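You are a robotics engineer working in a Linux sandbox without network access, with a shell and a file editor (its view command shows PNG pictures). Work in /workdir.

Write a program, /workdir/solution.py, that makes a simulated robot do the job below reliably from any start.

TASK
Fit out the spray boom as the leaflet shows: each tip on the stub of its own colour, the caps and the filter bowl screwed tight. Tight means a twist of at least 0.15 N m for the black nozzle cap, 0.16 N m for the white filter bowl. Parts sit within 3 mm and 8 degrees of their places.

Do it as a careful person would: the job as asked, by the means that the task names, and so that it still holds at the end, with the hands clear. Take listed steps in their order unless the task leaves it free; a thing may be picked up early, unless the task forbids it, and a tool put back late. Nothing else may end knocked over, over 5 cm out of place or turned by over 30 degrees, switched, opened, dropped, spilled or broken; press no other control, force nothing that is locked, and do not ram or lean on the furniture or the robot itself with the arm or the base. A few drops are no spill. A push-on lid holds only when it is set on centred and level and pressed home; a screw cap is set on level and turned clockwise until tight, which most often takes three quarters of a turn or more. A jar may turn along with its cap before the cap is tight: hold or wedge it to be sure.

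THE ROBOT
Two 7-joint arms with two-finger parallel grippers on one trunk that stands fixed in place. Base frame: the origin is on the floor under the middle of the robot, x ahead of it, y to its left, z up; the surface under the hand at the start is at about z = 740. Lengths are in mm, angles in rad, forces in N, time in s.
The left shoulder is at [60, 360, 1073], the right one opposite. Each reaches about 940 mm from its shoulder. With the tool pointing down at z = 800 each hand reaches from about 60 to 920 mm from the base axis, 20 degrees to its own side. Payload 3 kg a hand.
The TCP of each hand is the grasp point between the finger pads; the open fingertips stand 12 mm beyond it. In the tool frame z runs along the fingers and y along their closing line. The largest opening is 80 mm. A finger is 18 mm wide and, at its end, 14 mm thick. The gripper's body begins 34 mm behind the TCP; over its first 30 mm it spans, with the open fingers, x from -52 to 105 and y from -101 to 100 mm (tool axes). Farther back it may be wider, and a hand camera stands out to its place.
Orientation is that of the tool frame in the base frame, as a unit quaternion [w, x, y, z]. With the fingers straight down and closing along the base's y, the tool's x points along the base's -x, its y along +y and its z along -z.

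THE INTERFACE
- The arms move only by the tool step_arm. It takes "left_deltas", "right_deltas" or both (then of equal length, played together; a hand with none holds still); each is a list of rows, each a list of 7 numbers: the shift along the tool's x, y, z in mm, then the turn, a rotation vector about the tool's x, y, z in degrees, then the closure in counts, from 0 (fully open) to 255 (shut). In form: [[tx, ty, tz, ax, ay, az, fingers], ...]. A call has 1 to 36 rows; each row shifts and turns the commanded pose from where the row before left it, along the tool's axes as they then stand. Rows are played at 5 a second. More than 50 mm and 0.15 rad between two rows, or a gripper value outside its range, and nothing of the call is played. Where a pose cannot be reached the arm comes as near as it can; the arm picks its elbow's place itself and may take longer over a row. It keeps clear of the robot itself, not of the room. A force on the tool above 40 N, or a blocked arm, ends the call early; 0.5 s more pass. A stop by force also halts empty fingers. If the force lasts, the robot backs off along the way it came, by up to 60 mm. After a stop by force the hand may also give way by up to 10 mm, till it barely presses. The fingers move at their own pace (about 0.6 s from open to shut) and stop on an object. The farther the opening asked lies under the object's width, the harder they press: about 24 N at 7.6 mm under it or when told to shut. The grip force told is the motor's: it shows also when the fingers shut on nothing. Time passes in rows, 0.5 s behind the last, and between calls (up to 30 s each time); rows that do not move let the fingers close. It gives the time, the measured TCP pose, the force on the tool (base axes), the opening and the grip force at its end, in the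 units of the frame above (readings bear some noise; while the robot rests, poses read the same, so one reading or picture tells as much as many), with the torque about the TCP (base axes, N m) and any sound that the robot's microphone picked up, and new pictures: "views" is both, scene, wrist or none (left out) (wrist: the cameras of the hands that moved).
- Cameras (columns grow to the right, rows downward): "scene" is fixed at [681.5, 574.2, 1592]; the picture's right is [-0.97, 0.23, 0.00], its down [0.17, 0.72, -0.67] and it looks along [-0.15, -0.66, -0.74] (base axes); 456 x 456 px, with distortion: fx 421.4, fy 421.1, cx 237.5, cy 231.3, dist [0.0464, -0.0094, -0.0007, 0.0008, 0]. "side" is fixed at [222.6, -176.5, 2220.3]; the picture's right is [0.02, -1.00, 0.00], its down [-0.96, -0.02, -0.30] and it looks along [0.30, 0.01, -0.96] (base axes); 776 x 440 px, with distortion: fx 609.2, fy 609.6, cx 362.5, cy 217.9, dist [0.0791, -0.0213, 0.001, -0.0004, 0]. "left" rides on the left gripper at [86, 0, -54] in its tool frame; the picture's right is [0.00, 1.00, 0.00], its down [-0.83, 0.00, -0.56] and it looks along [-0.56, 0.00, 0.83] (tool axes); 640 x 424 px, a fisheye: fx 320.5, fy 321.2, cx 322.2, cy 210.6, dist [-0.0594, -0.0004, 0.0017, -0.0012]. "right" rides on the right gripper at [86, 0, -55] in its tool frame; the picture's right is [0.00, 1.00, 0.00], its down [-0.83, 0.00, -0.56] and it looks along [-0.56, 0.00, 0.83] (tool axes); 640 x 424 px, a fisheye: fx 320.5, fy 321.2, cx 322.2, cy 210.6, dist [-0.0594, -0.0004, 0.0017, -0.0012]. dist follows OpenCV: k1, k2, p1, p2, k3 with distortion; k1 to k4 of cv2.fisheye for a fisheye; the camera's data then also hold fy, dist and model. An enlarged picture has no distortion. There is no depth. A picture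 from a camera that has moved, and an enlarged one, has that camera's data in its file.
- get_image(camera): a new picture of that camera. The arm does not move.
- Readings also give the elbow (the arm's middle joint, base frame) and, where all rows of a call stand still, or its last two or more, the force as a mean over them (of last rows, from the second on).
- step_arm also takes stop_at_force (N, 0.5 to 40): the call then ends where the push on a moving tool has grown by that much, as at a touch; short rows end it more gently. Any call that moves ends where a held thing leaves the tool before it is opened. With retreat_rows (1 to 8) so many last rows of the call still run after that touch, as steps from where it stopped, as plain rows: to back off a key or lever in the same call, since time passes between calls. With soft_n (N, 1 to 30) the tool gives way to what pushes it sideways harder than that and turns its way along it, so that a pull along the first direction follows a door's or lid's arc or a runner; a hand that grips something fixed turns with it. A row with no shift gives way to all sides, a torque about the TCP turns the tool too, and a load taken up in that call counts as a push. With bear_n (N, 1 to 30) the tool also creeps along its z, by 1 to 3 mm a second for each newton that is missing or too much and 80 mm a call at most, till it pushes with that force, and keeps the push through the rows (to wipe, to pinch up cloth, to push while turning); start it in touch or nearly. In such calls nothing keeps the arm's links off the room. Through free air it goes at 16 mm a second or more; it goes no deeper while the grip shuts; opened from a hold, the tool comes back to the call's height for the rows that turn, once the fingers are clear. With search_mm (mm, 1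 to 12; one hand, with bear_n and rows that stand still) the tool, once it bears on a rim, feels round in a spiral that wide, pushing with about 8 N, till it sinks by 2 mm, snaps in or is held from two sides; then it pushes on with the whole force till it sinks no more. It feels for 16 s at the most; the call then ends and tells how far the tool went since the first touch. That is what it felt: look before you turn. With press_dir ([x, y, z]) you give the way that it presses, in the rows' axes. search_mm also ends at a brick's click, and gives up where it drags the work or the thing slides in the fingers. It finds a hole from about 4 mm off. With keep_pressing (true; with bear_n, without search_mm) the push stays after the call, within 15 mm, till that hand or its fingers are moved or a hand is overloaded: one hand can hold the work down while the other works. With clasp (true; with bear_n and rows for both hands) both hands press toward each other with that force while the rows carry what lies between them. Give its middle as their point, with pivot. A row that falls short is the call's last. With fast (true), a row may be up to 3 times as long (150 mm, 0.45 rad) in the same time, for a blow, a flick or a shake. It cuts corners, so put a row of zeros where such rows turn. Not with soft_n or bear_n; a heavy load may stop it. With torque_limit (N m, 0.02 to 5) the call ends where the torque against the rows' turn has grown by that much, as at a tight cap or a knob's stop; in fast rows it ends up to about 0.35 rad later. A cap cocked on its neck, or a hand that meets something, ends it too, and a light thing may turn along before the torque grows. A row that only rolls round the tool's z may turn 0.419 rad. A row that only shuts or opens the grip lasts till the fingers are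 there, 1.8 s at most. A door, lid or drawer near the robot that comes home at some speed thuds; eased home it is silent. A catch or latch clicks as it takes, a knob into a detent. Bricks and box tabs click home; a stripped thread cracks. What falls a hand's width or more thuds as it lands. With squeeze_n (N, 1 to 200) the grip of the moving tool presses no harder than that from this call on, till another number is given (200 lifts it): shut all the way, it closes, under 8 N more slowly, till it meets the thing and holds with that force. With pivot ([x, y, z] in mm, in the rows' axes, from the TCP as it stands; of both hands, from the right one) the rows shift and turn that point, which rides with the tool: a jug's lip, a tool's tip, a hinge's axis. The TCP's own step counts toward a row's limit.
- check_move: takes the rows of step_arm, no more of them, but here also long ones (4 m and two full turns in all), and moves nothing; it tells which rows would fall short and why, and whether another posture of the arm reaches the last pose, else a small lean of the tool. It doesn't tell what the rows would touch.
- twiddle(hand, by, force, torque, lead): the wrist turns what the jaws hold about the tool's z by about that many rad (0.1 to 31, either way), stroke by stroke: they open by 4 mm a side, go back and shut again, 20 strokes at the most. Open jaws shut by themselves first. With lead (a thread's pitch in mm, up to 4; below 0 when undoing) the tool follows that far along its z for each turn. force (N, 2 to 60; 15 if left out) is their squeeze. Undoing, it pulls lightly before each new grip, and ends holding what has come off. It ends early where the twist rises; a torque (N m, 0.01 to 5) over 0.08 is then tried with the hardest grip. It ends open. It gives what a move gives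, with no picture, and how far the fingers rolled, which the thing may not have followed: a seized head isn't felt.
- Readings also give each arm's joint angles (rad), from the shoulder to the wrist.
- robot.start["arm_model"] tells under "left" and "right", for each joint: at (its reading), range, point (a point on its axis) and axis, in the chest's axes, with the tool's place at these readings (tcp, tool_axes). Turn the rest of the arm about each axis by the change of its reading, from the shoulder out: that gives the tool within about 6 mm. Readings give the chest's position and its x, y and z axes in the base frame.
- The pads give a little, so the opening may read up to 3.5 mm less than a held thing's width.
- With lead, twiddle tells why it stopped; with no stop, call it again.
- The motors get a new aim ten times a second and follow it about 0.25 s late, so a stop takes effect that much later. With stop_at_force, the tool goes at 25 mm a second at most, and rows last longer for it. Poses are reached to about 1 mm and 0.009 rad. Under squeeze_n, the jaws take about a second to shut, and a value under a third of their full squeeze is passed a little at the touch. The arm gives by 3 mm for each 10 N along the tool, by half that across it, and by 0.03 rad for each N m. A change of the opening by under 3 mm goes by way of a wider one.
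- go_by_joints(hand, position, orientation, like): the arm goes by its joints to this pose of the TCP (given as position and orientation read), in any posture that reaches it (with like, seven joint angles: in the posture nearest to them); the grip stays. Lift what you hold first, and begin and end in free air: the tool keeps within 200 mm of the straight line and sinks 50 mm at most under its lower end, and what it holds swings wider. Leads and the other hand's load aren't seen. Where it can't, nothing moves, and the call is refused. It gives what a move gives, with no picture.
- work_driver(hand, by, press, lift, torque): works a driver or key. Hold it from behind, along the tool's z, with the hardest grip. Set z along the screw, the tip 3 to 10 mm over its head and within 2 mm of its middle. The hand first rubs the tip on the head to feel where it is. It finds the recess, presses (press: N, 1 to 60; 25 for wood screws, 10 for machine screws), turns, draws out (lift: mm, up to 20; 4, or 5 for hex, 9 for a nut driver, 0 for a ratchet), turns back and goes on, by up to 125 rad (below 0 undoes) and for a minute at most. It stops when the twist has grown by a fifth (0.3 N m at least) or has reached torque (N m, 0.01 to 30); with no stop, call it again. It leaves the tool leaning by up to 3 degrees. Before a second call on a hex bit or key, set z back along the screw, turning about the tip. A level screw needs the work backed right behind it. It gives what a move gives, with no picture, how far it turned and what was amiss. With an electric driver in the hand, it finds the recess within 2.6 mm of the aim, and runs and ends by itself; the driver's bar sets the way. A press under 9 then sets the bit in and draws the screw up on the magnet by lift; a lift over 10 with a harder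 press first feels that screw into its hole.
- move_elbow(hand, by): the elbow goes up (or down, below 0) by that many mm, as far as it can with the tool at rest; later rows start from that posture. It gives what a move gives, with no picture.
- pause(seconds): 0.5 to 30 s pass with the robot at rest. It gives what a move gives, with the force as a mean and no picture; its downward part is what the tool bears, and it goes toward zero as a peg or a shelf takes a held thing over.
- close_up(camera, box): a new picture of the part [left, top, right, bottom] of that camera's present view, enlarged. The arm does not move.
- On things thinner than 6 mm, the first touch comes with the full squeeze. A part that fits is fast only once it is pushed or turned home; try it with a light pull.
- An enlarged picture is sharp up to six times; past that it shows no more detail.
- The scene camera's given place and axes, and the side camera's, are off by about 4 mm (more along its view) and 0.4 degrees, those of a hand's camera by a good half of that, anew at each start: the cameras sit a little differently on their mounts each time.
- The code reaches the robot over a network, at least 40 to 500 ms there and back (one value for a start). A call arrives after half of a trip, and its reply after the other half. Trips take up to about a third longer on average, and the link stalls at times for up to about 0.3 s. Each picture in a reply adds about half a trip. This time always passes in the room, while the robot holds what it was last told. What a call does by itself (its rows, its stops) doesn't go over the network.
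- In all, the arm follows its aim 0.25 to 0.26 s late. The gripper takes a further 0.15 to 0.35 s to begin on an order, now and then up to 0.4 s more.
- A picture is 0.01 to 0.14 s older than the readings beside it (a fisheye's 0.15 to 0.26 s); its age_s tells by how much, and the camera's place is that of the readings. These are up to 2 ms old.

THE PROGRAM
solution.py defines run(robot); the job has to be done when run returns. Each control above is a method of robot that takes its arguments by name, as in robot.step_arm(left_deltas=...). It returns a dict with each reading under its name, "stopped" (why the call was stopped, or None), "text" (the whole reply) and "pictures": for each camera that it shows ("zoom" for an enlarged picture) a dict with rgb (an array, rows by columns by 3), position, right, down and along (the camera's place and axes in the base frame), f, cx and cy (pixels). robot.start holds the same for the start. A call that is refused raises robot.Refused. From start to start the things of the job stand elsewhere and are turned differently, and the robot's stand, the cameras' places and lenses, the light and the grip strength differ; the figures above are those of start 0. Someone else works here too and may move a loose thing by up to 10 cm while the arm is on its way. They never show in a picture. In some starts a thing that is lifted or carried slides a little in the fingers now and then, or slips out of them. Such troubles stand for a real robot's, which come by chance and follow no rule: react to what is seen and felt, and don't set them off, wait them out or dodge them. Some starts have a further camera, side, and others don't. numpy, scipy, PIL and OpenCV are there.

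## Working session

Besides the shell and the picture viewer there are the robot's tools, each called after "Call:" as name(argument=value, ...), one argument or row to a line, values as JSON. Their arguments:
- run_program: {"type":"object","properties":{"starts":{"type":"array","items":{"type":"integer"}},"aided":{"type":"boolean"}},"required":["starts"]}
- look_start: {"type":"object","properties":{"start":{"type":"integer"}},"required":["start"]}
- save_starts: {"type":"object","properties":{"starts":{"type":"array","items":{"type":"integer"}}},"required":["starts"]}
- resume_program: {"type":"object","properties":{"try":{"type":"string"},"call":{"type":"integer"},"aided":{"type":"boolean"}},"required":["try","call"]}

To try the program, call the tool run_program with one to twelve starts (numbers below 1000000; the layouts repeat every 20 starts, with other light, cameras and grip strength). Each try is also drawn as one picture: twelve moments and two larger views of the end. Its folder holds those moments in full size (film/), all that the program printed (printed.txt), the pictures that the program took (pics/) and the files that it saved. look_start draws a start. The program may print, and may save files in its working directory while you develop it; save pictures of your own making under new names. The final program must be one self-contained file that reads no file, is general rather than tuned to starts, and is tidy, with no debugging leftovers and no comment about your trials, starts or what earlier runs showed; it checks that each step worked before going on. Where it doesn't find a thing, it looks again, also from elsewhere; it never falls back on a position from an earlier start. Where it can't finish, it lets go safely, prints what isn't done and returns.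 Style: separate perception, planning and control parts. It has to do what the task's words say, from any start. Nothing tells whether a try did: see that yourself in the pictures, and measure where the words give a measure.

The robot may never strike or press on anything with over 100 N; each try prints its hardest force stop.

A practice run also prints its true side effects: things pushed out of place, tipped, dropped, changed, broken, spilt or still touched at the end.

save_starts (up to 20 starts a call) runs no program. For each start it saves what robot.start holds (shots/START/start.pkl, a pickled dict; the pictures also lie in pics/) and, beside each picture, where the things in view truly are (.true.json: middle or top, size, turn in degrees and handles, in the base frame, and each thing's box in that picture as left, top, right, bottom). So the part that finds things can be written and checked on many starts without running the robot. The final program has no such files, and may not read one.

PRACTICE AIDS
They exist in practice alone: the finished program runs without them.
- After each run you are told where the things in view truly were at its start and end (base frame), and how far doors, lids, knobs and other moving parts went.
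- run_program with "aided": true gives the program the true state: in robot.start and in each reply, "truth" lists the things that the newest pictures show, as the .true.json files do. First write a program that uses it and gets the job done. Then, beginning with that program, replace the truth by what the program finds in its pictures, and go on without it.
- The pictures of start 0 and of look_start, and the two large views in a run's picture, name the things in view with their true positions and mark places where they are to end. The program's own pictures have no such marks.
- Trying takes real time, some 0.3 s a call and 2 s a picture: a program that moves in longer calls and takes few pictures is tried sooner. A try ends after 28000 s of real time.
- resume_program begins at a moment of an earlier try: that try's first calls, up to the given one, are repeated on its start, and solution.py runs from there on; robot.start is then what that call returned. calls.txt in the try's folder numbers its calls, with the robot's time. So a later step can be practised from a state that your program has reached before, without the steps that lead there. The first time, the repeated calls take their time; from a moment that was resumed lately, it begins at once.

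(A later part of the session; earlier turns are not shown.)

```bash
cd /workdir; wc -l src/*; cat src/a_things.py
```

```text
  344 src/a_things.py
  455 src/b_perception.py
  544 src/c_planning.py
  193 src/d_control.py
  452 src/e_job.py
 1988 total
"""Fit out the spray boom: strainers, cores, tips, caps, filter screen and bowl.

Lengths are in mm and angles in degrees, in the base frame, unless a name says otherwise.
The file has five parts: the things, perception, planning, control and the job itself.
"""
import heapq
from contextlib import suppress
from dataclasses import dataclass, field, replace
from functools import cached_property, lru_cache
from itertools import chain, islice, product

import cv2
import numpy as np
from scipy.optimize import least_squares, linear_sum_assignment
from scipy.spatial.transform import Rotation
from scipy.stats import theilslopes

# ======================================================================================
# The things
# ======================================================================================

TABLE = 740.0
UP = np.array([0.0, 0.0, 1.0])

# A hand's camera and fingers, in the tool's frame.
CAMERA = np.array([86.0, 0.0, -54.5])
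CAMERA_AXES = np.array([[0, 1, 0], [-0.827, 0, -0.562], [-0.562, 0, 0.827]])    # right, down, along
FINGERTIP, PAD = 12.4, 9.0


def unit(v):
    return v / np.maximum(np.linalg.norm(v, axis=-1, keepdims=True), 1e-9)


def heading(angle):
    return np.array([np.cos(np.radians(angle)), np.sin(np.radians(angle)), 0.0])


def bearing(v):
    return float(np.degrees(np.arctan2(v[1], v[0])))


def wrap(angle):
    return (angle + 180.0) % 360.0 - 180.0


class Shape:
    """A solid of revolution, given by its half section as (radius, height above the foot)."""

    GRID, BELOW = 10, 40

    def __init__(self, section, rims, walls, holds=(), lying=(90.0,), rights_from=0.0, upended=0.06):
        self.section = np.array(section, float)
        self.rims = rims                    # (radius, height, weight) of the sharp circles
        self.walls = walls                  # (radius, from, to, weight) of the cylinders
        self.holds = holds                  # heights down to which the fingers may hold it
        self.lying = lying                  # leans of its axis when it lies on its side
        self.rights_from = rights_from      # let go at a smaller lean, it falls on its foot
        self.upended = upended              # how much better it must match upside down; None: no matter
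        self.radius, self.height = self.section.max(0)
        solid = np.zeros((110 * self.GRID, 30 * self.GRID), np.uint8)
        outline = (self.section + [0, self.BELOW]) * self.GRID
        cv2.fillPoly(solid, [np.round(outline).astype(np.int32)], 1)
        self.solid = cv2.erode(solid, np.ones((5, 5))).astype(bool)
        self.levels = np.arange(0.25, self.height, 0.5)
        rows = solid[((self.levels + self.BELOW) * self.GRID).astype(int)]
        self.girths = (rows * np.arange(rows.shape[1])).max(1) / self.GRID

    def contains(self, points):
        row = np.clip((points[..., 2] + self.BELOW) * self.GRID, 0, len(self.solid) - 1)
        column = np.minimum(np.hypot(points[..., 0], points[..., 1]) * self.GRID, self.solid.shape[1] - 1)
        return self.solid[row.astype(int), column.astype(int)]

    def depth(self, axis):
        """How far the lowest point lies under the middle of the foot."""
        return float(np.max(self.section @ [np.hypot(axis[0], axis[1]), -axis[2]]))


STRAINER = Shape(
    section=[(0, 0), (4.9, 0), (4.9, 3), (4.7, 3), (4.7, 18), (6.9, 18), (6.9, 26), (3.3, 26), (3.3, 21), (0, 21)],
    rims=[(6.9, 25.9, 1), (3.3, 26, 1), (6.9, 18.2, 1), (4.9, 0.2, 1), (4.9, 3, 1)],
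    walls=[(6.9, 18.5, 25.5, 1), (4.7, 3.5, 17.5, 1)],
    holds=[19.0], lying=(83.0,), rights_from=12.0)
CORE = Shape(
    section=[(1.4, 0), (6.6, 0), (6.6, 11), (5.7, 12), (1.4, 12)],
    rims=[(1.4, 12, 3), (5.7, 12, 0.7), (6.6, 11, 0.7), (6.6, 0.2, 0.7), (1.4, 0, 2)],
    walls=[(6.8, 0.5, 10.5, 1)],
    holds=[6.0], rights_from=30.0)
TIP = Shape(
    section=[(7.4, 0), (9.5, 0), (9.5, 9), (5.6, 9), (5.6, 16), (4.2, 17.3), (1.1, 17.3), (1.1, 6.5), (7.4, 6.5)],
    rims=[(1.1, 17.3, 1.5), (4.2, 17.3, 0.6), (5.6, 16, 1), (9.5, 8.8, 1), (9.5, 0.2, 1), (7.4, 0, 1)],
    walls=[(9.5, 0.5, 8.5, 1), (5.6, 9.5, 15.5, 1)],
    holds=[2.0, 10.5], lying=(121.0, 90.0), rights_from=47.0)
CAP = Shape(
    section=[(12.4, 0), (15.6, 0), (15.6, 21), (14.8, 22), (6.2, 22), (6.2, 19), (12.4, 19)],
    rims=[(6.2, 22, 2), (15.3, 21.6, 1), (15.6, 0.3, 1), (12.4, 0, 1)],
    walls=[(15.8, 1, 20.5, 1)],
    holds=[7.5], rights_from=40.0)
SCREEN = Shape(
    section=[(7.9, 0), (10.9, 0), (10.9, 5), (10.4, 5), (10.4, 39), (10.9, 39), (10.9, 43), (9.9, 44), (7.9, 44)],
    rims=[(7.9, 44, 1), (9.9, 44, 0.7), (10.9, 43, 1), (10.9, 39, 1), (10.9, 5, 1), (10.9, 0.8, 1), (7.9, 0, 1)],
    walls=[(10.4, 6, 38, 1)],
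    holds=[29.0], rights_from=18.0, upended=None)
BOWL = Shape(
    section=[(17.4, 0), (21.2, 0), (21.2, 14), (20.6, 14), (20.6, 47.2), (18, 50), (0, 50), (0, 47), (17.4, 47)],
    rims=[(18, 50.2, 1), (20.6, 47.2, 1), (21, 0.5, 0.7), (17.4, 0, 1)],
    walls=[(20.6, 15, 46, 1)],
    holds=[30.0], rights_from=22.0, upended=0.035)

# The sockets of the boom have their heights from the mouth.
STUB = Shape(
    section=[(0, -36), (22, -36), (22, -33), (12, -33), (12, -2.3), (10.75, 0), (8.1, 0), (7.3, -1),
             (7.3, -14), (0, -14)],
    rims=[(22, -33.4, 1), (22, -36, 0.5), (12, -33, 0.7), (10.75, 0, 1), (8.1, 0, 1), (12, -2.3, 0.7)],
    walls=[(12, -32, -12, 1)])
NECK = Shape(
    section=[(0, -38), (22, -38), (22, -17), (20, -15), (17, -15), (17, -2), (15.6, 0), (12.4, 0), (11.4, -1),
             (11.4, -10), (0, -10)],
    rims=[(15.6, 0, 1), (12.4, 0, 1), (17, -2, 0.7), (22, -17, 0.7), (20, -15, 0.5)],
    walls=[(17, -14, -3, 0.7)])
STUB_MOUTH, NECK_MOUTH, RING = TABLE + 76, TABLE + 62, TABLE + 43
LEAD = 1.3      # of the threads, for each turn
TWISTS = (0.22, 0.22, 0.22, 0.21, 0.20, 0.19, 0.19)     # N m, for each round of screwing: a weak grip may slip
COLOURS = ("green", "yellow", "red", "blue")


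@dataclass(frozen=True)
class Kind:
    """A kind of part. The heights are those of its foot over the mouth of its socket."""
    name: str
    shape: Shape
    colour: str
    meets: float            # where it comes level with what is already there
    guided: float           # from where on it may be let go
    seat: float             # where it rests when it is let go
    tight: float = None     # where it is when it has been screwed down


KINDS = {kind.name: kind for kind in [
    *(Kind(colour + " tip", TIP, colour, 6.0, 4.2, 0.0) for colour in COLOURS),
    Kind("screen", SCREEN, "orange", 0.0, -4.0, -10.0),
    Kind("bowl", BOWL, "white", 34.0, -3.0, -7.5, tight=-12.0),
    Kind("strainer", STRAINER, "white", 0.0, -14.0, -32.0),
    Kind("core", CORE, "brass", 0.0, -2.5, -6.0),
    Kind("cap", CAP, "black", 17.5, -2.0, -6.0, tight=-10.0)]}

# The leaflet's steps, each as a list of (kind, socket).
STEPS = [[("strainer", colour) for colour in COLOURS],
         [("core", colour) for colour in COLOURS],
         [(colour + " tip", colour) for colour in COLOURS],
         [("cap", colour) for colour in COLOURS],
         [("screen", "filter")],
         [("bowl", "filter")]]


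@dataclass(eq=False)
class Pose:
    """Where a round thing is: the middle of its foot and the direction from foot to top."""
    foot: np.ndarray
    axis: np.ndarray = field(default_factory=UP.copy)

    def at(self, height):
        return self.foot + height * self.axis

    @property
    def lean(self):
        return float(np.degrees(np.arccos(np.clip(self.axis[2], -1, 1))))


@dataclass(eq=False)
class Part:
    kind: Kind
    pose: Pose
    score: float = 0.0

    @property
    def middle(self):
        return self.pose.at(self.kind.shape.height / 2)

    @property
    def floor(self):
        return self.pose.foot[2] - self.kind.shape.depth(self.pose.axis)

    def skin(self):
        """Points on its outside."""
        shape, sides = self.kind.shape, np.linalg.svd([self.pose.axis])[2][1:]
        ring = np.array([heading(angle)[:2] for angle in range(0, 360, 5)]) @ sides
        return (self.pose.at(shape.levels[:, None, None]) + shape.girths[:, None, None] * ring).reshape(-1, 3)

    def overlaps(self, other):
        apart = np.linalg.norm((self.middle - other.middle)[:2])
        return apart < 0.9 * (self.kind.shape.radius + other.kind.shape.radius)


def resting(shape, middle, floor, lean=0.0, direction=0.0):
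    """The pose of a shape that rests on a floor, with its middle over a point."""
    axis = np.sin(np.radians(lean)) * heading(direction) + np.cos(np.radians(lean)) * UP
    foot = np.asarray(middle, float) - axis * shape.height / 2
    foot[2] = floor + shape.depth(axis)
    return Pose(foot, axis)


@dataclass(eq=False)
class Socket:
    name: str
    shape: Shape
    mouth: np.ndarray
    fitted: list = field(default_factory=list)      # the kinds that have been let go in or on it, in turn
    turned: float = 0.0                             # how far its cap or bowl has been screwed (rad)

    @property
    def radius(self):
        return 12.0 if self.shape is STUB else 17.0


class Trouble(Exception):
    """A step did not work."""


class Hopeless(Trouble):
    """Trying again will not help."""


class Stuck(Trouble):
    """An arm does not get somewhere from where it is."""


class Dropped(Trouble):
    """A part has left the fingers."""

    def __init__(self, message, position):
        super().__init__(message)
        self.position = position


class Bench:
    """What is known of the workplace. Its own axes start at the filter neck: ahead and left.

    Obstacles are upright blocks: rows of x, y, angle, half length, half width, rounding, top, bottom.
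    """

    PLATE = (0, 0, 34, 140, 0, 8)
    FITTINGS = [(0, 0, 0, 186, 8, 34, 20), (28, 0, 10, 10, 0, 37, 16), (45, 0, 9, 0, 6, 32, 20),    # pipe and inlet
                *((0, left, 10, 7, 0, 37, 17) for left in (-198, 198)),                             # plugs
                *((0, left, 14, 8, 0, 38) for left in (-117, 117)),                                 # clamps
                *((ahead, left, 0, 0, 5, 13) for ahead in (-26, 26) for left in (-130, 130))]       # screws
    LEAFLET_LEAN = 30.0

    def __init__(self, stubs):
        self.sockets = {colour: Socket(colour, STUB, mouth) for colour, mouth in stubs.items()}
        self.sockets["filter"] = Socket("filter", NECK, np.r_[np.mean(list(stubs.values()), 0)[:2], NECK_MOUTH])
        self.wall = -np.inf     # how far left the wall on the right is
        self.leaflet = None     # middle of its front edge, the way it faces away, half its width
        self.boards = []
        self.rim = None         # the outline of the table
        self.bare = np.zeros((0, 3))
        self.parts = []
        self.failed = []        # poses of a hand in which a grasp did not work
        self.doubted = []       # parts that a closer look did not bear out

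    @property
    def angle(self):
        mouths = sorted((socket.mouth for socket in self.sockets.values()), key=lambda mouth: mouth[1])
        return bearing(mouths[-1] - mouths[0]) - 90

    def place(self, ahead, left, height=TABLE):
        ahead, left = np.asarray(ahead, float)[..., None], np.asarray(left, float)[..., None]
        origin = np.r_[self.sockets["filter"].mouth[:2], height]
        return origin + ahead * heading(self.angle) + left * heading(self.angle + 90)

    def _block(self, ahead, left, length, width, rounding, height, under=0):
        return [*self.place(ahead, left)[:2], self.angle, length, width, rounding, TABLE + height, TABLE + under]

    def floors(self):
        return [self._block(*self.PLATE), *self.boards]

    def boom(self, without=None):
        blocks = [self._block(*fitting) for fitting in self.FITTINGS]
        for socket in self.sockets.values():
            x, y, z = socket.mouth
            if socket.shape is STUB:
                blocks += [[x, y, self.angle, 13, 13, 0, RING - 4, TABLE + 13], [x, y, 0, 0, 0, 22, RING + 1, RING - 5]]
            else:
                blocks.append([x, y, 0, 0, 0, 22, z - 15, TABLE])
            blocks.append([x, y, 0, 0, 0, socket.radius, z, RING])
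            blocks += [[x, y, 0, 0, 0, kind.shape.radius, z + kind.seat + kind.shape.height, RING]
                       for kind in socket.fitted if socket is not without]
        return blocks

    def obstacles(self, without=None):
        """All blocks but those of one part, or of what stands on one socket."""
        parts = [block_of(part) for part in self.parts if part is not without]
        return np.array(self.floors() + self.boom(without) + parts)

    def floor_at(self, point, slack=0.0):
        floors = np.array(self.floors())
        return float(np.max(floors[beside(point[None], floors)[0] < slack, 6], initial=TABLE))

    def doubts(self, part):
        """How often a close look has not borne out such a part at such a place."""
        return sum(other.kind is part.kind and other.overlaps(part) for other in self.doubted)

    def from_edge(self, point):
        """Distance of a point from the table's edge; below zero off the table."""
        return cv2.pointPolygonTest(self.rim, (float(point[0]), float(point[1])), True)

    def from_screens(self, points):
        """Distance of points from the wall and the leaflet; below zero behind them."""
        distance = (points - self.place(0, 0)) @ heading(self.angle + 90) - self.wall
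        if self.leaflet is not None:
            middle, away, half_width = self.leaflet
            lean = np.radians(self.LEAFLET_LEAN)
            before = (middle - points) @ (np.cos(lean) * away - np.sin(lean) * UP)
            aside = np.abs((points - middle) @ np.cross(UP, away)) - half_width
            distance = np.minimum(distance, np.maximum(before, aside))
        return distance


def block_of(part):
    shape, pose = part.kind.shape, part.pose
    top = pose.foot[2] + shape.depth(-pose.axis)
    length = np.hypot(*pose.axis[:2]) * shape.height / 2
    if length < 2:
        return [*part.middle[:2], 0, 0, 0, shape.radius, top, part.floor]
    return [*part.middle[:2], bearing(pose.axis), length, shape.radius, 1, top, part.floor]


def corners_of(block, margin):
    """Points round the top of a block, then round its bottom."""
    x, y, angle, length, width, rounding, top, bottom = block
    turns = np.radians(np.arange(15, 360, 30))
    u = np.sign(np.cos(turns)) * length + (rounding + margin) * np.cos(turns)
    v = np.sign(np.sin(turns)) * width + (rounding + margin) * np.sin(turns)
    ring = np.outer(u, heading(angle)) + np.outer(v, heading(angle + 90)) + [x, y, 0]
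    return np.vstack([ring + (top + margin) * UP, ring + bottom * UP])


def beside(points, blocks):
    """Level distance of each point from each block; below zero over it."""
    x, y, angle, length, width, rounding, _, _ = blocks.T
    dx, dy = points[:, :1] - x, points[:, 1:2] - y
    cos, sin = np.cos(np.radians(angle)), np.sin(np.radians(angle))
    u, v = np.abs(dx * cos + dy * sin) - length, np.abs(dy * cos - dx * sin) - width
    return np.hypot(np.maximum(u, 0), np.maximum(v, 0)) + np.minimum(np.maximum(u, v), 0) - rounding
```

```bash
cd /workdir; cat src/c_planning.py
```

```text
# ======================================================================================
# Planning
# ======================================================================================

SHOULDERS = {"left": np.array([60.0, 360.0, 1073.0]), "right": np.array([60.0, -360.0, 1073.0])}
WRIST_TURNS = {"left": (-182, 98), "right": (-98, 182)}
OVER_PARTS, OVER_BOOM = TABLE + 62, TABLE + 120
GRAZING, TOUCHING, ROOMY = 1.5, 0.8, 8.0
TILTS = (0, -8, -14, -19, -24, -29, -33, 10, 20, 30, 38, 44, 49, 53)


@dataclass(frozen=True, eq=False)
class Aim:
    """A pose of a hand. At yaw and tilt 0 the fingers point down and the camera looks ahead;
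    a tilt below 0 points the fingers ahead and lowers the camera."""
    position: np.ndarray
    yaw: float = 0.0
    tilt: float = 0.0

    @cached_property
    def axes(self):
        ahead, tilt = heading(self.yaw), np.radians(self.tilt)
        return np.column_stack([np.sin(tilt) * UP - np.cos(tilt) * ahead, heading(self.yaw + 90),
                                -np.sin(tilt) * ahead - np.cos(tilt) * UP])

    def place(self, points):
        return self.position + points @ self.axes.T

    def raised(self, by):
        return replace(self, position=self.position + by * UP)


HUBS = {"left": Aim(np.array([480.0, 150.0, 1000.0])), "right": Aim(np.array([480.0, -150.0, 1000.0]))}
PARKED = {"left": Aim(np.array([390.0, 450.0, 1000.0])), "right": Aim(np.array([400.0, -380.0, 1000.0]))}


def aim_with(own, point, yaw, tilt):
    """The aim that brings a point of the hand's own to a point on the bench."""
    return Aim(point - Aim(np.zeros(3), yaw, tilt).place(own), yaw, tilt)


@dataclass(eq=False)
class Grip:
    """A part between the fingers; its pose is in the tool's frame."""
    kind: Kind
    pose: Pose
    width: float

    @property
    def pitch(self):
        """How far the part leans ahead when the hand is not tilted."""
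        return bearing([-self.pose.axis[2], -self.pose.axis[0]])

    @property
    def hold(self):
        """How far over its foot the part is pinched."""
        return float(np.clip(((FINGERTIP - PAD) * UP - self.pose.foot) @ self.pose.axis, 3, self.kind.shape.height - 3))

    def hull(self):
        shape, across = self.kind.shape, np.cross(self.pose.axis, [0, 1, 0])
        return np.array([self.pose.at(height) + shape.radius * side for height in (0, shape.height)
                         for side in (across, -across, np.array([0, 1, 0]), np.array([0, -1, 0]))])


@dataclass(eq=False)
class Plan:
    """How to take a part, and where to let go of it: in its socket or, for now, on the table."""
    hand: str
    grip: Grip
    pick: Aim
    opening: float
    place: Aim
    direct: bool


@dataclass(eq=False)
class Drag:
    """How to draw a part into the open: between the fingers or, with no opening, under their tips."""
    hand: str
    opening: float
    start: Aim
    end: Aim


# ---- The hand's shape and reach

def lattice(*spans, spacing=10):
    ticks = [np.linspace(low, high, int(np.ceil((high - low) / spacing)) + 1) for low, high in spans]
    return np.array(list(product(*ticks)))


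BODY = np.vstack([
    lattice((-21, 21), (-105, 105), (-33, -33)),
    *(lattice((x, x), (-105, 105), (z, z)) for half, z in ((25, -50), (29, -75), (33, -125)) for x in (-half, half)),
    lattice((-55, -30), (-19, 19), (-44, -44)), lattice((-55, -55), (-19, 19), (-85, -54)),
    *(lattice((x, x), (-15, 15), (z, z))
      for x, z in ((73, -55), (80, -49), (90, -46), (101, -54), (112, -65), (112, -85))),
    lattice((35, 70), (-10, 10), (-70, -70)),
    [47 * heading(angle) + z * UP for angle in range(0, 360, 30) for z in (-100, -150)]])


@lru_cache(maxsize=None)
def hand_points(opening, levels=5):
    """Points on the outside of the hand, in the tool's frame, with so many levels along the fingers."""
    heights = np.linspace(-25, FINGERTIP, levels)
    thicknesses = np.interp(heights, (-25, -15, -6, 3, FINGERTIP), (27, 23, 18, 15, 14))
    finger = np.vstack([lattice((-PAD, PAD), (opening / 2, opening / 2 + thickness), (z, z), spacing=7)
                        for z, thickness in zip(heights, thicknesses)])
    return np.vstack([finger, finger * [1, -1, 1], BODY])


def heights_at(tilts, points):
    """How far points of the hand are over the TCP, at each of some tilts."""
    return np.outer(np.sin(np.radians(tilts)), points[:, 0]) - np.outer(np.cos(np.radians(tilts)), points[:, 2])


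def wrist(hand, aim):
    """The two ends of the arm's wrist."""
    along = aim.axes[:, 2]
    flange = aim.position - 207 * along
    out = flange - SHOULDERS[hand]
    return np.array([flange, flange - 88 * unit(out - (out @ along) * along)])


def strain(hand, aim):
    """The cost of an aim near the end of the arm's reach; infinite beyond it."""
    flange, joint = wrist(hand, aim) - SHOULDERS[hand]
    stretch, turn = np.linalg.norm(joint), aim.yaw - bearing(flange)
    low, high = WRIST_TURNS[hand]
    if not (265 < stretch < 708 and low < turn < high):
        return np.inf
    return max(0, stretch - 675) / 15 + max(0, low + 25 - turn, turn - high + 25) / 25


def within_reach(hand, point, tilt):
    """A quick test, on the generous side, whether a hand with a tilt may get to a point."""
    return np.linalg.norm((point - SHOULDERS[hand])[:2]) < 810 + 3.2 * abs(tilt)


def room(bench, blocks, hand, aim, points, margin=0.0, under=False):
    """How much room a hand has, beside, over and, if need be, under things.

    Heights are known well, so they count five times.
    """
    points = np.vstack([aim.place(points), wrist(hand, aim)])
    radii = np.r_[np.zeros(len(points) - 2), 60, 60] + margin
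    bottoms = points[:, 2] - radii
    least = min((bench.from_screens(points) - radii).min() - 6, 5 * (bottoms.min() - TABLE) - 2)
    blocks = blocks[beside(aim.position[None], blocks)[0] < 130 + 3 * abs(aim.tilt)]
    low = bottoms < blocks[:, 6].max(initial=0) + 3
    gaps = np.maximum(beside(points[low], blocks) - radii[low, None], 5 * (bottoms[low, None] - blocks[:, 6]) - 2)
    if under:
        gaps = np.maximum(gaps, 2 * (blocks[:, 7] - points[low, 2:] - radii[low, None]))
    return float(gaps.min(initial=least))


def crowding(gap):
    return np.inf if gap < TOUCHING else 0.5 * max(0.0, ROOMY - gap) + 2 * max(0.0, 4 - gap)


def lifted(aim, points, height):
    """The aim, raised if need be till all of the hand is over a height."""
    return aim.raised(max(0.0, height - aim.place(points)[:, 2].min()))


def covered(bench, part):
    """Whether a part would strike the boom if it were lifted straight up."""
    blocks = np.array(bench.boom())
    return bool(beside(corners_of(block_of(part), -1.5), blocks[blocks[:, 7] > part.middle[2]]).min() < 0)


def failures(bench, aim):
    """How often it has not worked to get at a part from about this aim."""
    return sum(np.linalg.norm(aim.position - old.position) < 20 and abs(wrap(aim.yaw - old.yaw)) < 25
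               and abs(aim.tilt - old.tilt) < 9 for old in bench.failed)


def hidden(blocks, eye, target, radius):
    """Whether a block stands between a camera and a thing."""
    line = target + np.arange(radius + 6, 150, 4)[:, None] * unit(eye - target)
    return bool(((beside(line, blocks) < 0.6 * radius) & (line[:, 2:] < blocks[:, 6])).any())


# ---- Choosing

def ranked(options, rest):
    """Yield (cost, result), cheapest first, from (cost, option)s.

    rest(option) gives the rest of the cost and the result; it is asked only when it can matter.
    """
    queue = [(cost, number, False, option) for number, (cost, option) in enumerate(options) if cost < np.inf]
    heapq.heapify(queue)
    while queue:
        cost, number, complete, option = heapq.heappop(queue)
        if complete:
            yield cost, option
            continue
        more, result = rest(option)
        if more < np.inf:
            heapq.heappush(queue, (cost + more, number, True, result))


def best(choices):
    return next(choices, (np.inf, None))


def between(start, end, step, turn):
    """Even steps from one aim to another."""
    shift, yaw, tilt = end.position - start.position, end.yaw - start.yaw, end.tilt - start.tilt
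    count = int(np.ceil(max(np.linalg.norm(shift) / step, np.hypot(yaw, tilt) / turn, 1)))
    return [Aim(start.position + share * shift, start.yaw + share * yaw, start.tilt + share * tilt)
            for share in np.arange(1, count + 1) / count]


def plan_route(bench, hand, start, end, points):
    """The corners of a way from one aim to another: up, across through free air, and down."""
    blocks = bench.obstacles()

    def at_hub(aim):
        position = np.r_[HUBS[hand].position[:2], aim.position[2]]
        facing = bearing(position - SHOULDERS[hand])
        return Aim(position, facing + np.clip(aim.yaw - facing, *np.multiply(WRIST_TURNS[hand], 0.9)))

    def fault(corners):
        aims = [aim for leg in zip(corners, corners[1:]) for aim in between(*leg, 15, 8)]
        if any(strain(hand, aim) == np.inf or aim.place(points)[:, 2].min() < OVER_PARTS - 3 for aim in aims[:-1]):
            return np.inf, None
        gap = min(room(bench, blocks, hand, aim, points, margin=8) for aim in aims)
        return (np.inf if gap < TOUCHING - 8 else max(0.0, ROOMY - gap)), corners

    options = []
    for cost, height in enumerate((OVER_PARTS, OVER_BOOM, OVER_BOOM + 40)):
        first, last = lifted(start, points, height), lifted(end, points, height)
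        options += [(cost, [first, last]),
                    (cost + 1.5, [first, replace(last, position=first.position), last]),
                    (cost + 1.5, [first, replace(first, position=last.position), last]),
                    (cost + 2.5, [first, *(lifted(at_hub(aim), points, height) for aim in (first, last)), last])]
    _, corners = best(ranked(options, fault))
    if corners is None:
        raise Stuck(f"there is no free way for the {hand} hand")
    return [*corners, end]


def plan_looks(bench, hand, target, distance, down, yaw=0.0, tilt=0.0, thing=None, radius=12.0):
    """Aims, best first, that show a target at a distance and so far down from the picture's middle."""
    blocks, others = bench.obstacles(), bench.obstacles(thing)
    points, ray = hand_points(80), heading(down)[:2] @ CAMERA_AXES[[2, 1]]

    def rest(option):
        turn, tip, farther = option
        aim = aim_with(CAMERA + farther * distance * ray, target, yaw + turn, tilt + tip)
        cost = strain(hand, aim)
        if cost == np.inf or aim.place(points)[:, 2].min() < OVER_PARTS:
            return np.inf, None
        cost += crowding(room(bench, blocks, hand, aim, points, margin=8))
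        return cost + 8 * (thing is not None and hidden(others, aim.place(CAMERA), target, radius)), aim

    options = product(range(-240, 241, 20), range(-40, 31, 10), (1.0, 1.2, 1.5))
    return ranked([(abs(turn) / 50 + abs(tip) / 8 + 5 * (farther - 1), (turn, tip, farther))
                   for turn, tip, farther in options if -45 <= tilt + tip <= 45], rest)


def grips_on(part):
    """The ways to hold a part, as (cost, grip, tilt, yaws)."""
    shape, pose = part.kind.shape, part.pose
    upright, lying = pose.lean < 10, 10 <= pose.lean <= 170
    for facing, tilt in product((bearing(pose.axis), bearing(pose.axis) + 180) if lying else (0.0,), TILTS):
        corner = PAD * (np.cos(np.radians(tilt)) + abs(np.sin(np.radians(tilt))))
        yaws = facing + (np.array([-360, 0, 360]) if lying else np.arange(-240, 241, 15))
        if upright:
            centres = [(abs(tilt) / 12 + 3 * choice + abs(aside) / 2, pose.at(hold + corner) + aside * heading(facing))
                       for choice, hold in enumerate(shape.holds) for aside in (0, -4, 4, -6.5, 6.5)]
        else:
            centres = [(abs(tilt) / 40, pose.at(height)) for height in np.arange(-6, shape.height + 10, 2.0)]
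        grips = []
        for cost, centre in centres:
            centre[2] = max(centre[2], part.floor + 2 + corner)
            aim = lifted(aim_with((FINGERTIP - PAD) * UP, centre, facing, tilt), BODY, TABLE + 2)
            held = Pose((pose.foot - aim.position) @ aim.axes, pose.axis @ aim.axes)
            x, _, z = held.at(shape.levels[:, None]).T
            padded = (np.abs(x) < PAD - 0.5) & (np.abs(z - FINGERTIP + PAD) < PAD - 0.5)
            radius = shape.girths[padded].max(initial=0) if upright else shape.radius
            contact = 0.5 * (padded & (shape.girths > radius - 0.7)).sum()
            if contact >= 3.5 and held.foot[2] - shape.depth(held.axis) > -30:
                grip = Grip(part.kind, held, 2 * radius)
                grips.append((cost + 0.6 * max(0, 6.5 - contact) + (0 if upright else setting_down(grip)[0]), grip))
        for cost, grip in grips if upright else sorted(grips, key=lambda option: option[0])[:3]:
            yield cost, grip, tilt, yaws


def plan_pick(bench, blocks, hand, part, grip, tilt, yaws, present):
    """The best (cost, (aim, opening)) to get a grip."""
    def rest(yaw):
        aim = aim_with(grip.pose.foot, part.pose.foot, yaw, tilt)
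        cost, openings = strain(hand, aim), []
        for extra, slack in ((2.5, 4), (1, 8), (0, 14)):
            opening = round(grip.width + slack)
            if cost < np.inf and all(earlier < np.inf for earlier, _ in openings):
                openings.append((extra + crowding(room(bench, blocks, hand, aim, hand_points(opening))), opening))
        tight, opening = min(openings, default=(np.inf, None))
        return cost + tight + 3 * failures(bench, aim), (aim, opening)

    natural = bearing(part.pose.foot - SHOULDERS[hand]) / 2
    return best(ranked([(abs(yaw - natural) / 120 + abs(yaw - present) / 240, yaw) for yaw in yaws], rest))


def plan_insertion(bench, hand, grip, socket, present):
    """The best (cost, aim) with a held part upright and as deep in its socket as the fingers allow."""
    kind, blocks, points = grip.kind, bench.obstacles(socket), hand_points(round(grip.width + 7))
    from_foot = Aim(np.zeros(3), 0, -grip.pitch).place(hand_points(round(grip.width)) - grip.pose.foot)
    on_mouth = np.hypot(from_foot[:, 0], from_foot[:, 1]) < socket.radius + 1
    depth = max(kind.seat - 1, 1.2 - from_foot[on_mouth, 2].min(initial=np.inf))
    if depth > kind.guided - 0.5:
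        return np.inf, None

    def rest(yaw):
        aim = aim_with(grip.pose.foot, socket.mouth + depth * UP, yaw, -grip.pitch)
        cost = strain(hand, aim)
        return cost + (crowding(room(bench, blocks, hand, aim, points) + 1) if cost < np.inf else 0), aim

    natural = bearing(socket.mouth - SHOULDERS[hand]) / 2
    yaws = [present, *range(-240, 241, 15)]
    return best(ranked([(abs(yaw - natural) / 120 + abs(yaw - present) / 240, yaw) for yaw in yaws], rest))


def setting_down(grip):
    """(cost, tilt, height of the foot) for letting go of a part so that it comes to stand, or nearer to it."""
    shape, tilts = grip.kind.shape, np.r_[np.clip(-grip.pitch, -54, 54), np.arange(-54.0, 54.1, 1.5)]
    leans = np.abs(wrap(grip.pitch + tilts))
    rests = heights_at(leans, shape.section[:, [0, 0, 1]]).max(1)
    falls = np.maximum(0, 2 - rests - heights_at(tilts, hand_points(0) - grip.pose.foot).min(1))
    costs = np.where(leans < shape.rights_from, 7 * leans / shape.rights_from, 14 + leans / 10)
    costs += 6 * falls / shape.radius
    k = costs.argmin()
    return costs[k], tilts[k], rests[k] + falls[k]


def free_spots(bench, blocks, shared):
    """Places on the bare table with room around them, as (cost, point); shared ones suit both hands."""
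    gaps = beside(bench.bare, blocks).min(1)
    inside = np.array([bench.from_edge(point) for point in bench.bare])
    nearer, farther = np.sort([np.linalg.norm((bench.bare - point)[:, :2], axis=1) for point in SHOULDERS.values()], 0)
    costs = np.maximum(0, (70 if shared else 130) - gaps) / 20 + np.maximum(0, 130 - inside) / 25
    costs += np.maximum(0, 150 - bench.from_screens(bench.bare)) / 20 + np.maximum(0, nearer - 600) / 30
    costs += np.maximum(0, farther - 620) / (25 if shared else 150)
    spots = []
    for k in np.argsort(costs):
        if len(spots) < 10 and gaps[k] > 25 and all(np.linalg.norm(bench.bare[k] - spot) > 45 for _, spot in spots):
            spots.append((costs[k] - costs.min(), bench.bare[k]))
    return spots


def plan_setting_down(bench, blocks, spots, hand, grip, present):
    """The (cost, aim)s, best first, for leaving a held part on the table.

    A part that may come to lie gets room for the tilted hand that is to stand it up.
    """
    _, tilt, height = setting_down(grip)
    points, lean = hand_points(round(grip.width + 8)), wrap(grip.pitch + tilt)

    def rest(option):
        spot, yaw = option
        aim = aim_with(grip.pose.foot, spot + height * UP, yaw, tilt)
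        cost = max(strain(hand, aim), strain(hand, aim.raised(80)))
        if cost < np.inf:
            cost += crowding(room(bench, blocks, hand, aim, points))
        if cost < np.inf and abs(lean) > grip.kind.shape.rights_from:
            later = [Aim(spot + 34 * UP, yaw + 180 * (lean < 0) + turn, 50) for turn in (-360, 0, 360)]
            cost += min(10, crowding(room(bench, blocks, hand, later[0], points, margin=15))
                        + min(strain(other, aim) for other in SHOULDERS for aim in later))
        return cost, aim

    options = [(cost + abs(yaw - bearing(spot - SHOULDERS[hand])) / 120 + abs(yaw - present) / 240, (spot, yaw))
               for cost, spot in spots for yaw in range(-220, 221, 20)]
    return ranked(options, rest)


def plan_moves(bench, part, socket, hands):
    """Plans, best first, that bring a part into a socket or, with no socket, upright to a free spot.

    hands gives for each hand that may be used its present yaw and the cost of using it.
    """
    blocks = bench.obstacles(part)
    spots = [] if socket else free_spots(bench, blocks, shared=part.pose.lean < 10)

    def rest(option):
        hand, grip, tilt, yaws = option
        if not all(within_reach(hand, point, tilt) for point in [part.middle] + ([socket.mouth] if socket else [])):
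            return np.inf, None
        taking, pick = plan_pick(bench, blocks, hand, part, grip, tilt, yaws, hands[hand][0])
        if pick is None:
            return np.inf, None
        if socket:
            leaving, place = plan_insertion(bench, hand, grip, socket, pick[0].yaw)
        else:
            leaving, place = best(plan_setting_down(bench, blocks, spots, hand, grip, pick[0].yaw))
        return taking + leaving, Plan(hand, grip, *pick, place, socket is not None)

    return ranked([(cost + extra, (hand, grip, tilt, yaws))
                   for cost, grip, tilt, yaws in grips_on(part) for hand, (_, extra) in hands.items()], rest)


def plan_transfers(bench, part, socket, hands):
    """Plans for a part, best first: straight into its socket if it stands upright, else by way of the table."""
    if covered(bench, part):
        return iter(())
    direct = plan_moves(bench, part, socket, hands) if part.pose.lean < 10 else ()
    relayed = ((cost + 9, plan) for cost, plan in plan_moves(bench, part, None, hands))
    return (plan for _, plan in heapq.merge(direct, relayed, key=lambda choice: choice[0]))


def pinches_on(part):
    """The ways to pinch a part from the side, as (cost, yaw, point, width)."""
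    shape, pose, skin = part.kind.shape, part.pose, part.skin()
    lying = 10 <= pose.lean <= 170
    for yaw in (bearing(pose.axis) if lying else 0) + np.arange(-420, 421, 10):
        closing = heading(yaw + 90)
        across, askew = skin @ closing, abs(pose.axis @ closing)
        cost = askew * (2 + 6 * abs(pose.axis @ heading(yaw)))
        points = [(0, part.middle), *((1, np.r_[part.middle[:2], z]) for z in (skin[:, 2].max() - 3, part.floor + 5))]
        if lying and askew < 0.1:
            points += [(0, pose.at(share * shape.height)) for share in (0.15, 0.85)]
        for more, point in points:
            centred = point + ((across.min() + across.max()) / 2 - point @ closing) * closing
            yield cost + more, yaw, centred, np.ptp(across)


def pinches_well(aim, skin):
    """Whether shutting fingers meet a part with their pads, and not with an edge that would squeeze it out."""
    x, y, z = ((skin - aim.position) @ aim.axes).T
    inset = np.minimum(PAD - np.abs(x), FINGERTIP - z)
    return (inset > 1.5).any() and np.ptp(y[inset > 0]) < np.ptp(y[inset > 1.5]) + 0.3


def plan_pulls(bench, part, hands):
    """Drags, best first, for which the open fingers slide in round a part and come back with it.

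    The fingers go in softly, so they may come up against the boom at the end of their way.
    """
    blocks, skin = bench.obstacles(part), part.skin()

    def rest(option):
        hand, yaw, tilt, point, own, opening, way = option
        start = aim_with(own, point, yaw, tilt)
        points, cost = hand_points(opening, 13), strain(hand, start)
        start = lifted(start, points, part.floor + 1.5)
        if cost == np.inf or not pinches_well(start, skin):
            return np.inf, None
        gap, end = room(bench, blocks, hand, start, points, under=True), None
        last = gap
        for distance in range(5, 41, 5):
            step = replace(start, position=start.position + way * distance * heading(yaw))
            if gap < -GRAZING or bench.from_edge(step.position) < 30 or strain(hand, step) == np.inf:
                break
            beyond = room(bench, blocks, hand, step, points, under=True)
            if beyond < np.clip(last, 0, 2):
                break
            gap, last = min(gap, beyond), beyond
            if distance >= 15 and room(bench, blocks, hand, step, points) > 2:
                end = step
        if end is None:
            return np.inf, None
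        cost += (40 - np.linalg.norm(end.position - start.position)) / 6 + 3 * failures(bench, start)
        return cost + crowding(max(gap, TOUCHING)) + 3 * max(0.0, TOUCHING - gap), Drag(hand, opening, start, end)

    options = []
    for hand, (cost, yaw, point, width), tilt, way in product(hands, pinches_on(part), TILTS, (-1, 1)):
        if way * tilt >= 0 and abs(yaw) <= 240 and within_reach(hand, point, tilt):
            cost += hands[hand][1] + abs(yaw) / 120 + abs(tilt) / 25
            options += [(cost + more, (hand, yaw, tilt, point, np.array([way * x, 0, z]), round(width + 5), way))
                        for more, x, z in ((0, 3, 7), (1.5, 7, 10))]
    return (drag for _, drag in ranked(options, rest))


def plan_drags(bench, part, hands):
    """Drags, best first, with the shut fingertips on the top of a part."""
    blocks, points = bench.obstacles(part), hand_points(0)
    walls, top = blocks[blocks[:, 6] > part.floor + 2], np.r_[part.middle[:2], block_of(part)[6]]
    shifts = []
    for shift in (35 * heading(angle) for angle in range(0, 360, 15)):
        way = top + np.linspace(0, 1, 10)[:, None] * shift
        gaps = np.minimum(beside(way, walls).min(1), bench.from_screens(way) - 30)
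        if gaps.min() > min(gaps[0] - 0.5, part.kind.shape.radius + 2) and bench.from_edge(way[-1]) > 30:
            shifts.append(((gaps[0] - gaps[-1]) / 5 + 3 * (bench.floor_at(way[-1], -8) < part.floor - 2), shift))
    shifts = sorted(shifts, key=lambda option: option[0])[:3]

    def rest(option):
        hand, yaw, tilt, own = option
        start = aim_with(own, top, yaw, tilt)
        if strain(hand, start) < np.inf and room(bench, blocks, hand, start, points) > TOUCHING:
            for cost, shift in shifts:
                end = replace(start, position=start.position + shift)
                gap = min(room(bench, blocks, hand, step, points) for step in [start, *between(start, end, 12, 1)])
                cost += max(strain(hand, start), strain(hand, end)) + crowding(gap) - shifts[0][0]
                if cost < np.inf:
                    return cost + 3 * failures(bench, start), Drag(hand, 0, start, end)
        return np.inf, None

    # A tilted hand bears on the part with the lower edge of its fingertips.
    contacts = [(0, 0), (0, -6.5), (0, 6.5), *((tilt, -np.sign(tilt) * PAD) for tilt in (-8, -14, -20, 10, 20))]
    ways = product(hands, range(-240, 241, 10), contacts, (0, -11, 11))
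    options = [(hands[hand][1] + abs(yaw) / 120 + abs(tilt) / 3 + (abs(x) + abs(y)) / 10,
                (hand, yaw, tilt, np.array([x, y, FINGERTIP]))) for hand, yaw, (tilt, x), y in ways]
    return (drag for _, drag in ranked(options, rest))


def plan_pairing(bench, tasks, hands):
    """Of the open (kind, socket)s of a step and the parts for them, the pair to do next."""
    parts = [part for part in bench.parts if any(part.kind is kind for kind, _ in tasks)]
    costs = np.full((len(parts), len(tasks)), 1000.0)
    for (row, part), (column, (kind, socket)) in product(enumerate(parts), enumerate(tasks)):
        if part.kind is kind:
            direct = best(plan_moves(bench, part, socket, hands))[0] if part.pose.lean < 10 else np.inf
            costs[row, column] = min(direct, 20) + np.linalg.norm(part.middle - socket.mouth) / 400
    row, column = min(zip(*linear_sum_assignment(costs)), key=lambda pair: costs[pair])
    return parts[row], tasks[column][1]


def plan_regrasp(kind, socket, rise, hands):
    """The (hand, aim) for holding from above a part whose foot is so far over the mouth of its socket."""
    height = rise + kind.shape.holds[0]
    if kind.shape.radius < socket.radius:
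        height = max(height, 1.5)
    position = socket.mouth + (height + FINGERTIP) * UP
    options = []
    for hand, (_, extra) in hands.items():
        aim = Aim(position, bearing(position - SHOULDERS[hand]))
        options.append((extra + 3 * strain(hand, aim), hand, aim))
    cost, hand, aim = min(options, key=lambda option: option[0])
    if cost == np.inf:
        raise Trouble(f"no hand reaches over the {socket.name} socket")
    return hand, aim


def survey_targets(bench):
    """Points to look at so that all of the table within reach is seen, for each hand in turn."""
    right = bench.place(0, bench.wall)[1]
    columns = np.linspace(right + 130, max(right + 1100, 440), 6)
    for hand, side in (("left", columns[3:]), ("right", columns[2::-1])):
        for row, x in enumerate((470, 660, 830)):
            for y in side[::1 if row % 2 == 0 else -1]:
                yield hand, np.array([x, y, TABLE])
```

```bash
cd /workdir; cat src/d_control.py
```

```text
# ======================================================================================
# Control
# ======================================================================================

class Arm:
    """One arm with its gripper and camera. It keeps track of the pose that it has commanded."""

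    SQUEEZE = 18.0      # N
    WIDE = (172, 0, 472, 300)

    def __init__(self, robot, hand):
        self.robot, self.hand, self.reading = robot, hand, robot.start
        self.lens = robot.start["pictures"][hand]
        self.posture = self.read("joint angles").tolist()
        self.mount, self.tint, self.grip = np.zeros(6), None, None
        self.opening = round(min(80.0, float(self.read("opening"))))
        self.resume()

    def read(self, name):
        return np.array(self.reading[f"{self.hand}_{name}"], float)

    def measured(self):
        w, x, y, z = self.read("orientation")
        return self.read("position"), Rotation.from_quat([x, y, z, w]).as_matrix()

    def resume(self):
        """Go on from the measured pose."""
        position, self.axes = self.measured()
        middle = bearing(position - SHOULDERS[self.hand]) + np.mean(WRIST_TURNS[self.hand])
        yaw = middle + wrap(bearing(self.axes[:, 1]) - 90 - middle)
        along = self.axes[:, 2]
        self.aim = Aim(position, yaw, bearing([-along[2], -along @ heading(yaw)]))

    @property
    def wound(self):
        """Whether the upper arm has rolled so far that the elbow may swing out to the side."""
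        return abs(self.read("joint angles")[2]) > 0.8

    def points(self):
        """The outside of the hand and of what it holds, in the tool's frame."""
        if self.grip is None:
            return hand_points(self.opening)
        return np.vstack([hand_points(round(self.grip.width)), self.grip.hull()])

    # ---- Moving

    def _rest(self):
        return [0.0] * 6 + [round(255 * (1 - self.opening / 80))]

    def _rows(self, corners, step, turn, rests=1):
        rows, aim, axes = [], self.aim, self.axes
        for corner in corners:
            for after in between(aim, corner, step, turn):
                turned = Rotation.from_matrix(axes.T @ after.axes).as_rotvec(degrees=True)
                rows.append([*map(float, np.r_[(after.position - aim.position) @ axes, turned]), self._rest()[6]])
                aim, axes = after, after.axes
            rows += [self._rest()] * rests
        return rows

    def _step(self, rows, **options):
        self.reading = self.robot.step_arm(**{f"{self.hand}_deltas": rows}, **options)
        return self.reading["stopped"]

    def can(self, corners):
        """Whether the arm reaches all the way through some aims."""
        try:
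            reply = self.robot.check_move(**{f"{self.hand}_deltas": self._rows(corners, 250, 40, rests=0)})
        except self.robot.Refused:
            return False
        return "fall short" not in reply["text"]

    def follow(self, corners, step=45.0, **options):
        """Move through some aims; return whether the hand got to the last."""
        rows, goal, stopped = self._rows(corners, step, 7.5), corners[-1], None
        while rows and not stopped:
            stopped, rows = self._step(rows[:36], **options), rows[36:]
        if not stopped and np.linalg.norm(self.read("position") - goal.position) > 2.5:
            stopped = self._step([self._rest()] * 2)
        position, axes = self.measured()
        shift, turn = position - goal.position, Rotation.from_matrix(goal.axes.T @ axes).as_rotvec()
        there = not stopped and np.linalg.norm(shift) < 6 and np.linalg.norm(turn) < 0.05
        if there:
            self.aim = replace(goal, position=goal.position + 0.3 * shift)
            self.axes = goal.axes @ Rotation.from_rotvec(0.3 * turn).as_matrix()
        else:
            self.resume()
        if self.grip is not None and self.read("opening") < 0.4 * self.grip.width:
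            lost, self.grip = self.grip.kind, None
            raise Dropped(f"the {lost.name} has left the fingers", position)
        return there

    def go(self, corners, step=45.0):
        """Move through free air."""
        if self.follow(corners, step):
            return
        if self.reading["stopped"]:
            raise Trouble(f"the {self.hand} hand was stopped: {self.reading['stopped']}")
        raise Stuck(f"the {self.hand} arm fell short")

    def unwind(self):
        """Rise into free air and take up the posture that the arm had at first."""
        hub = HUBS[self.hand]
        self.follow([lifted(self.aim, self.points(), OVER_BOOM + 70)], 15)
        if self.aim.place(self.points())[:, 2].min() < OVER_BOOM:
            raise Trouble(f"the {self.hand} hand does not get up")
        if self.wound:
            with suppress(self.robot.Refused):
                self.reading = self.robot.move_elbow(hand=self.hand, by=200)
        self.follow([replace(self.aim, position=hub.position)])
        x, y, z, w = Rotation.from_matrix(hub.axes).as_quat().tolist()
        with suppress(self.robot.Refused):
            self.reading = self.robot.go_by_joints(
                hand=self.hand, position=hub.position.tolist(), orientation=[w, x, y, z], like=self.posture)
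        self.resume()

    def settle(self, aim, own=np.zeros(3), step=10.0):
        """Move to an aim and correct, till a point of the hand is within the arm's precision of its place."""
        for _ in range(6):
            self.go([aim], step)
            position, axes = self.measured()
            miss = position + axes @ own - aim.place(own)
            if np.hypot(miss[0], miss[1]) < 0.5 and abs(miss[2]) < 0.8:
                break

    def lower(self, aim, step, force):
        """Move straight and slowly, till there or till a touch; return whether the hand got about there."""
        start, way = self.aim.position, unit(aim.position - self.aim.position)
        if self.follow([aim], step, stop_at_force=force):
            return True
        on_line = start + way * (way @ (self.read("position") - start))
        if np.linalg.norm(on_line - self.read("position")) < 3:
            self.aim, self.axes = replace(aim, position=on_line), aim.axes
        return bool(np.linalg.norm(self.read("position") - aim.position) < 2.5)

    # ---- Gripping

    def open(self, opening):
        opening = min(80, round(opening))
        if opening != self.opening:
            self.opening, self.grip = opening, None
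            self._step([self._rest()], squeeze_n=200)

    def shut(self):
        self.opening = 0
        self._step([self._rest()], squeeze_n=self.SQUEEZE)

    def close(self, kind, pose, width):
        """Shut the fingers on a part; return whether they hold something of its width."""
        self.shut()
        if -4 < self.read("opening") - width < 2.5:
            self.note_grip(kind, pose, width)
        return self.grip is not None

    def note_grip(self, kind, pose, width):
        """Enter where a part is in the fingers, which centre it and set it square between them."""
        position, axes = self.measured()
        middle, axis = (pose.at(kind.shape.height / 2) - position) @ axes, unit(pose.axis @ axes * [1, 0, 1])
        self.grip = Grip(kind, Pose(middle * [1, 0, 1] - axis * kind.shape.height / 2, axis), width)

    def held_pose(self):
        position, axes = self.measured()
        return Pose(position + axes @ self.grip.pose.foot, axes @ self.grip.pose.axis)

    def twist(self, by, torque):
        """Screw a part on, and rise from it; return how far the fingers rolled (rad) and whether it got stiff."""
        start = self.aim
        reply = self.reading = self.robot.twiddle(hand=self.hand, by=by, force=15, torque=torque, lead=LEAD)
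        self.opening = round(min(80.0, float(self.read("opening"))))
        self.resume()
        self.follow([self.aim.raised(25), start.raised(25)], 8)
        return abs(reply["fingers rolled"]), "torque" in (reply["stopped"] or "")

    # ---- Looking

    def view(self, box=None):
        """A part of the camera's picture, enlarged, or else all of it."""
        if box is None:
            return View(self.robot.get_image(camera=self.hand)["pictures"][self.hand], self.mount)
        reply = self.robot.close_up(camera=self.hand, box=[int(edge) for edge in box])
        return View(reply["pictures"]["zoom"], self.mount)

    def view_of(self, point, radius):
        """An enlarged picture of what is within a radius of a point."""
        position, axes = self.measured()
        local = CAMERA_AXES @ ((point - position) @ axes - CAMERA)
        half = np.clip(self.lens["f"] * radius / np.linalg.norm(local), 54, 150)
        middle = np.clip(pixels(self.lens, local), half, np.array(self.lens["rgb"].shape[1::-1]) - half)
        return self.view([*(middle - half), *(middle + half)])

    def with_masks(self, view):
        return view, colour_masks(view, self.tint)
```

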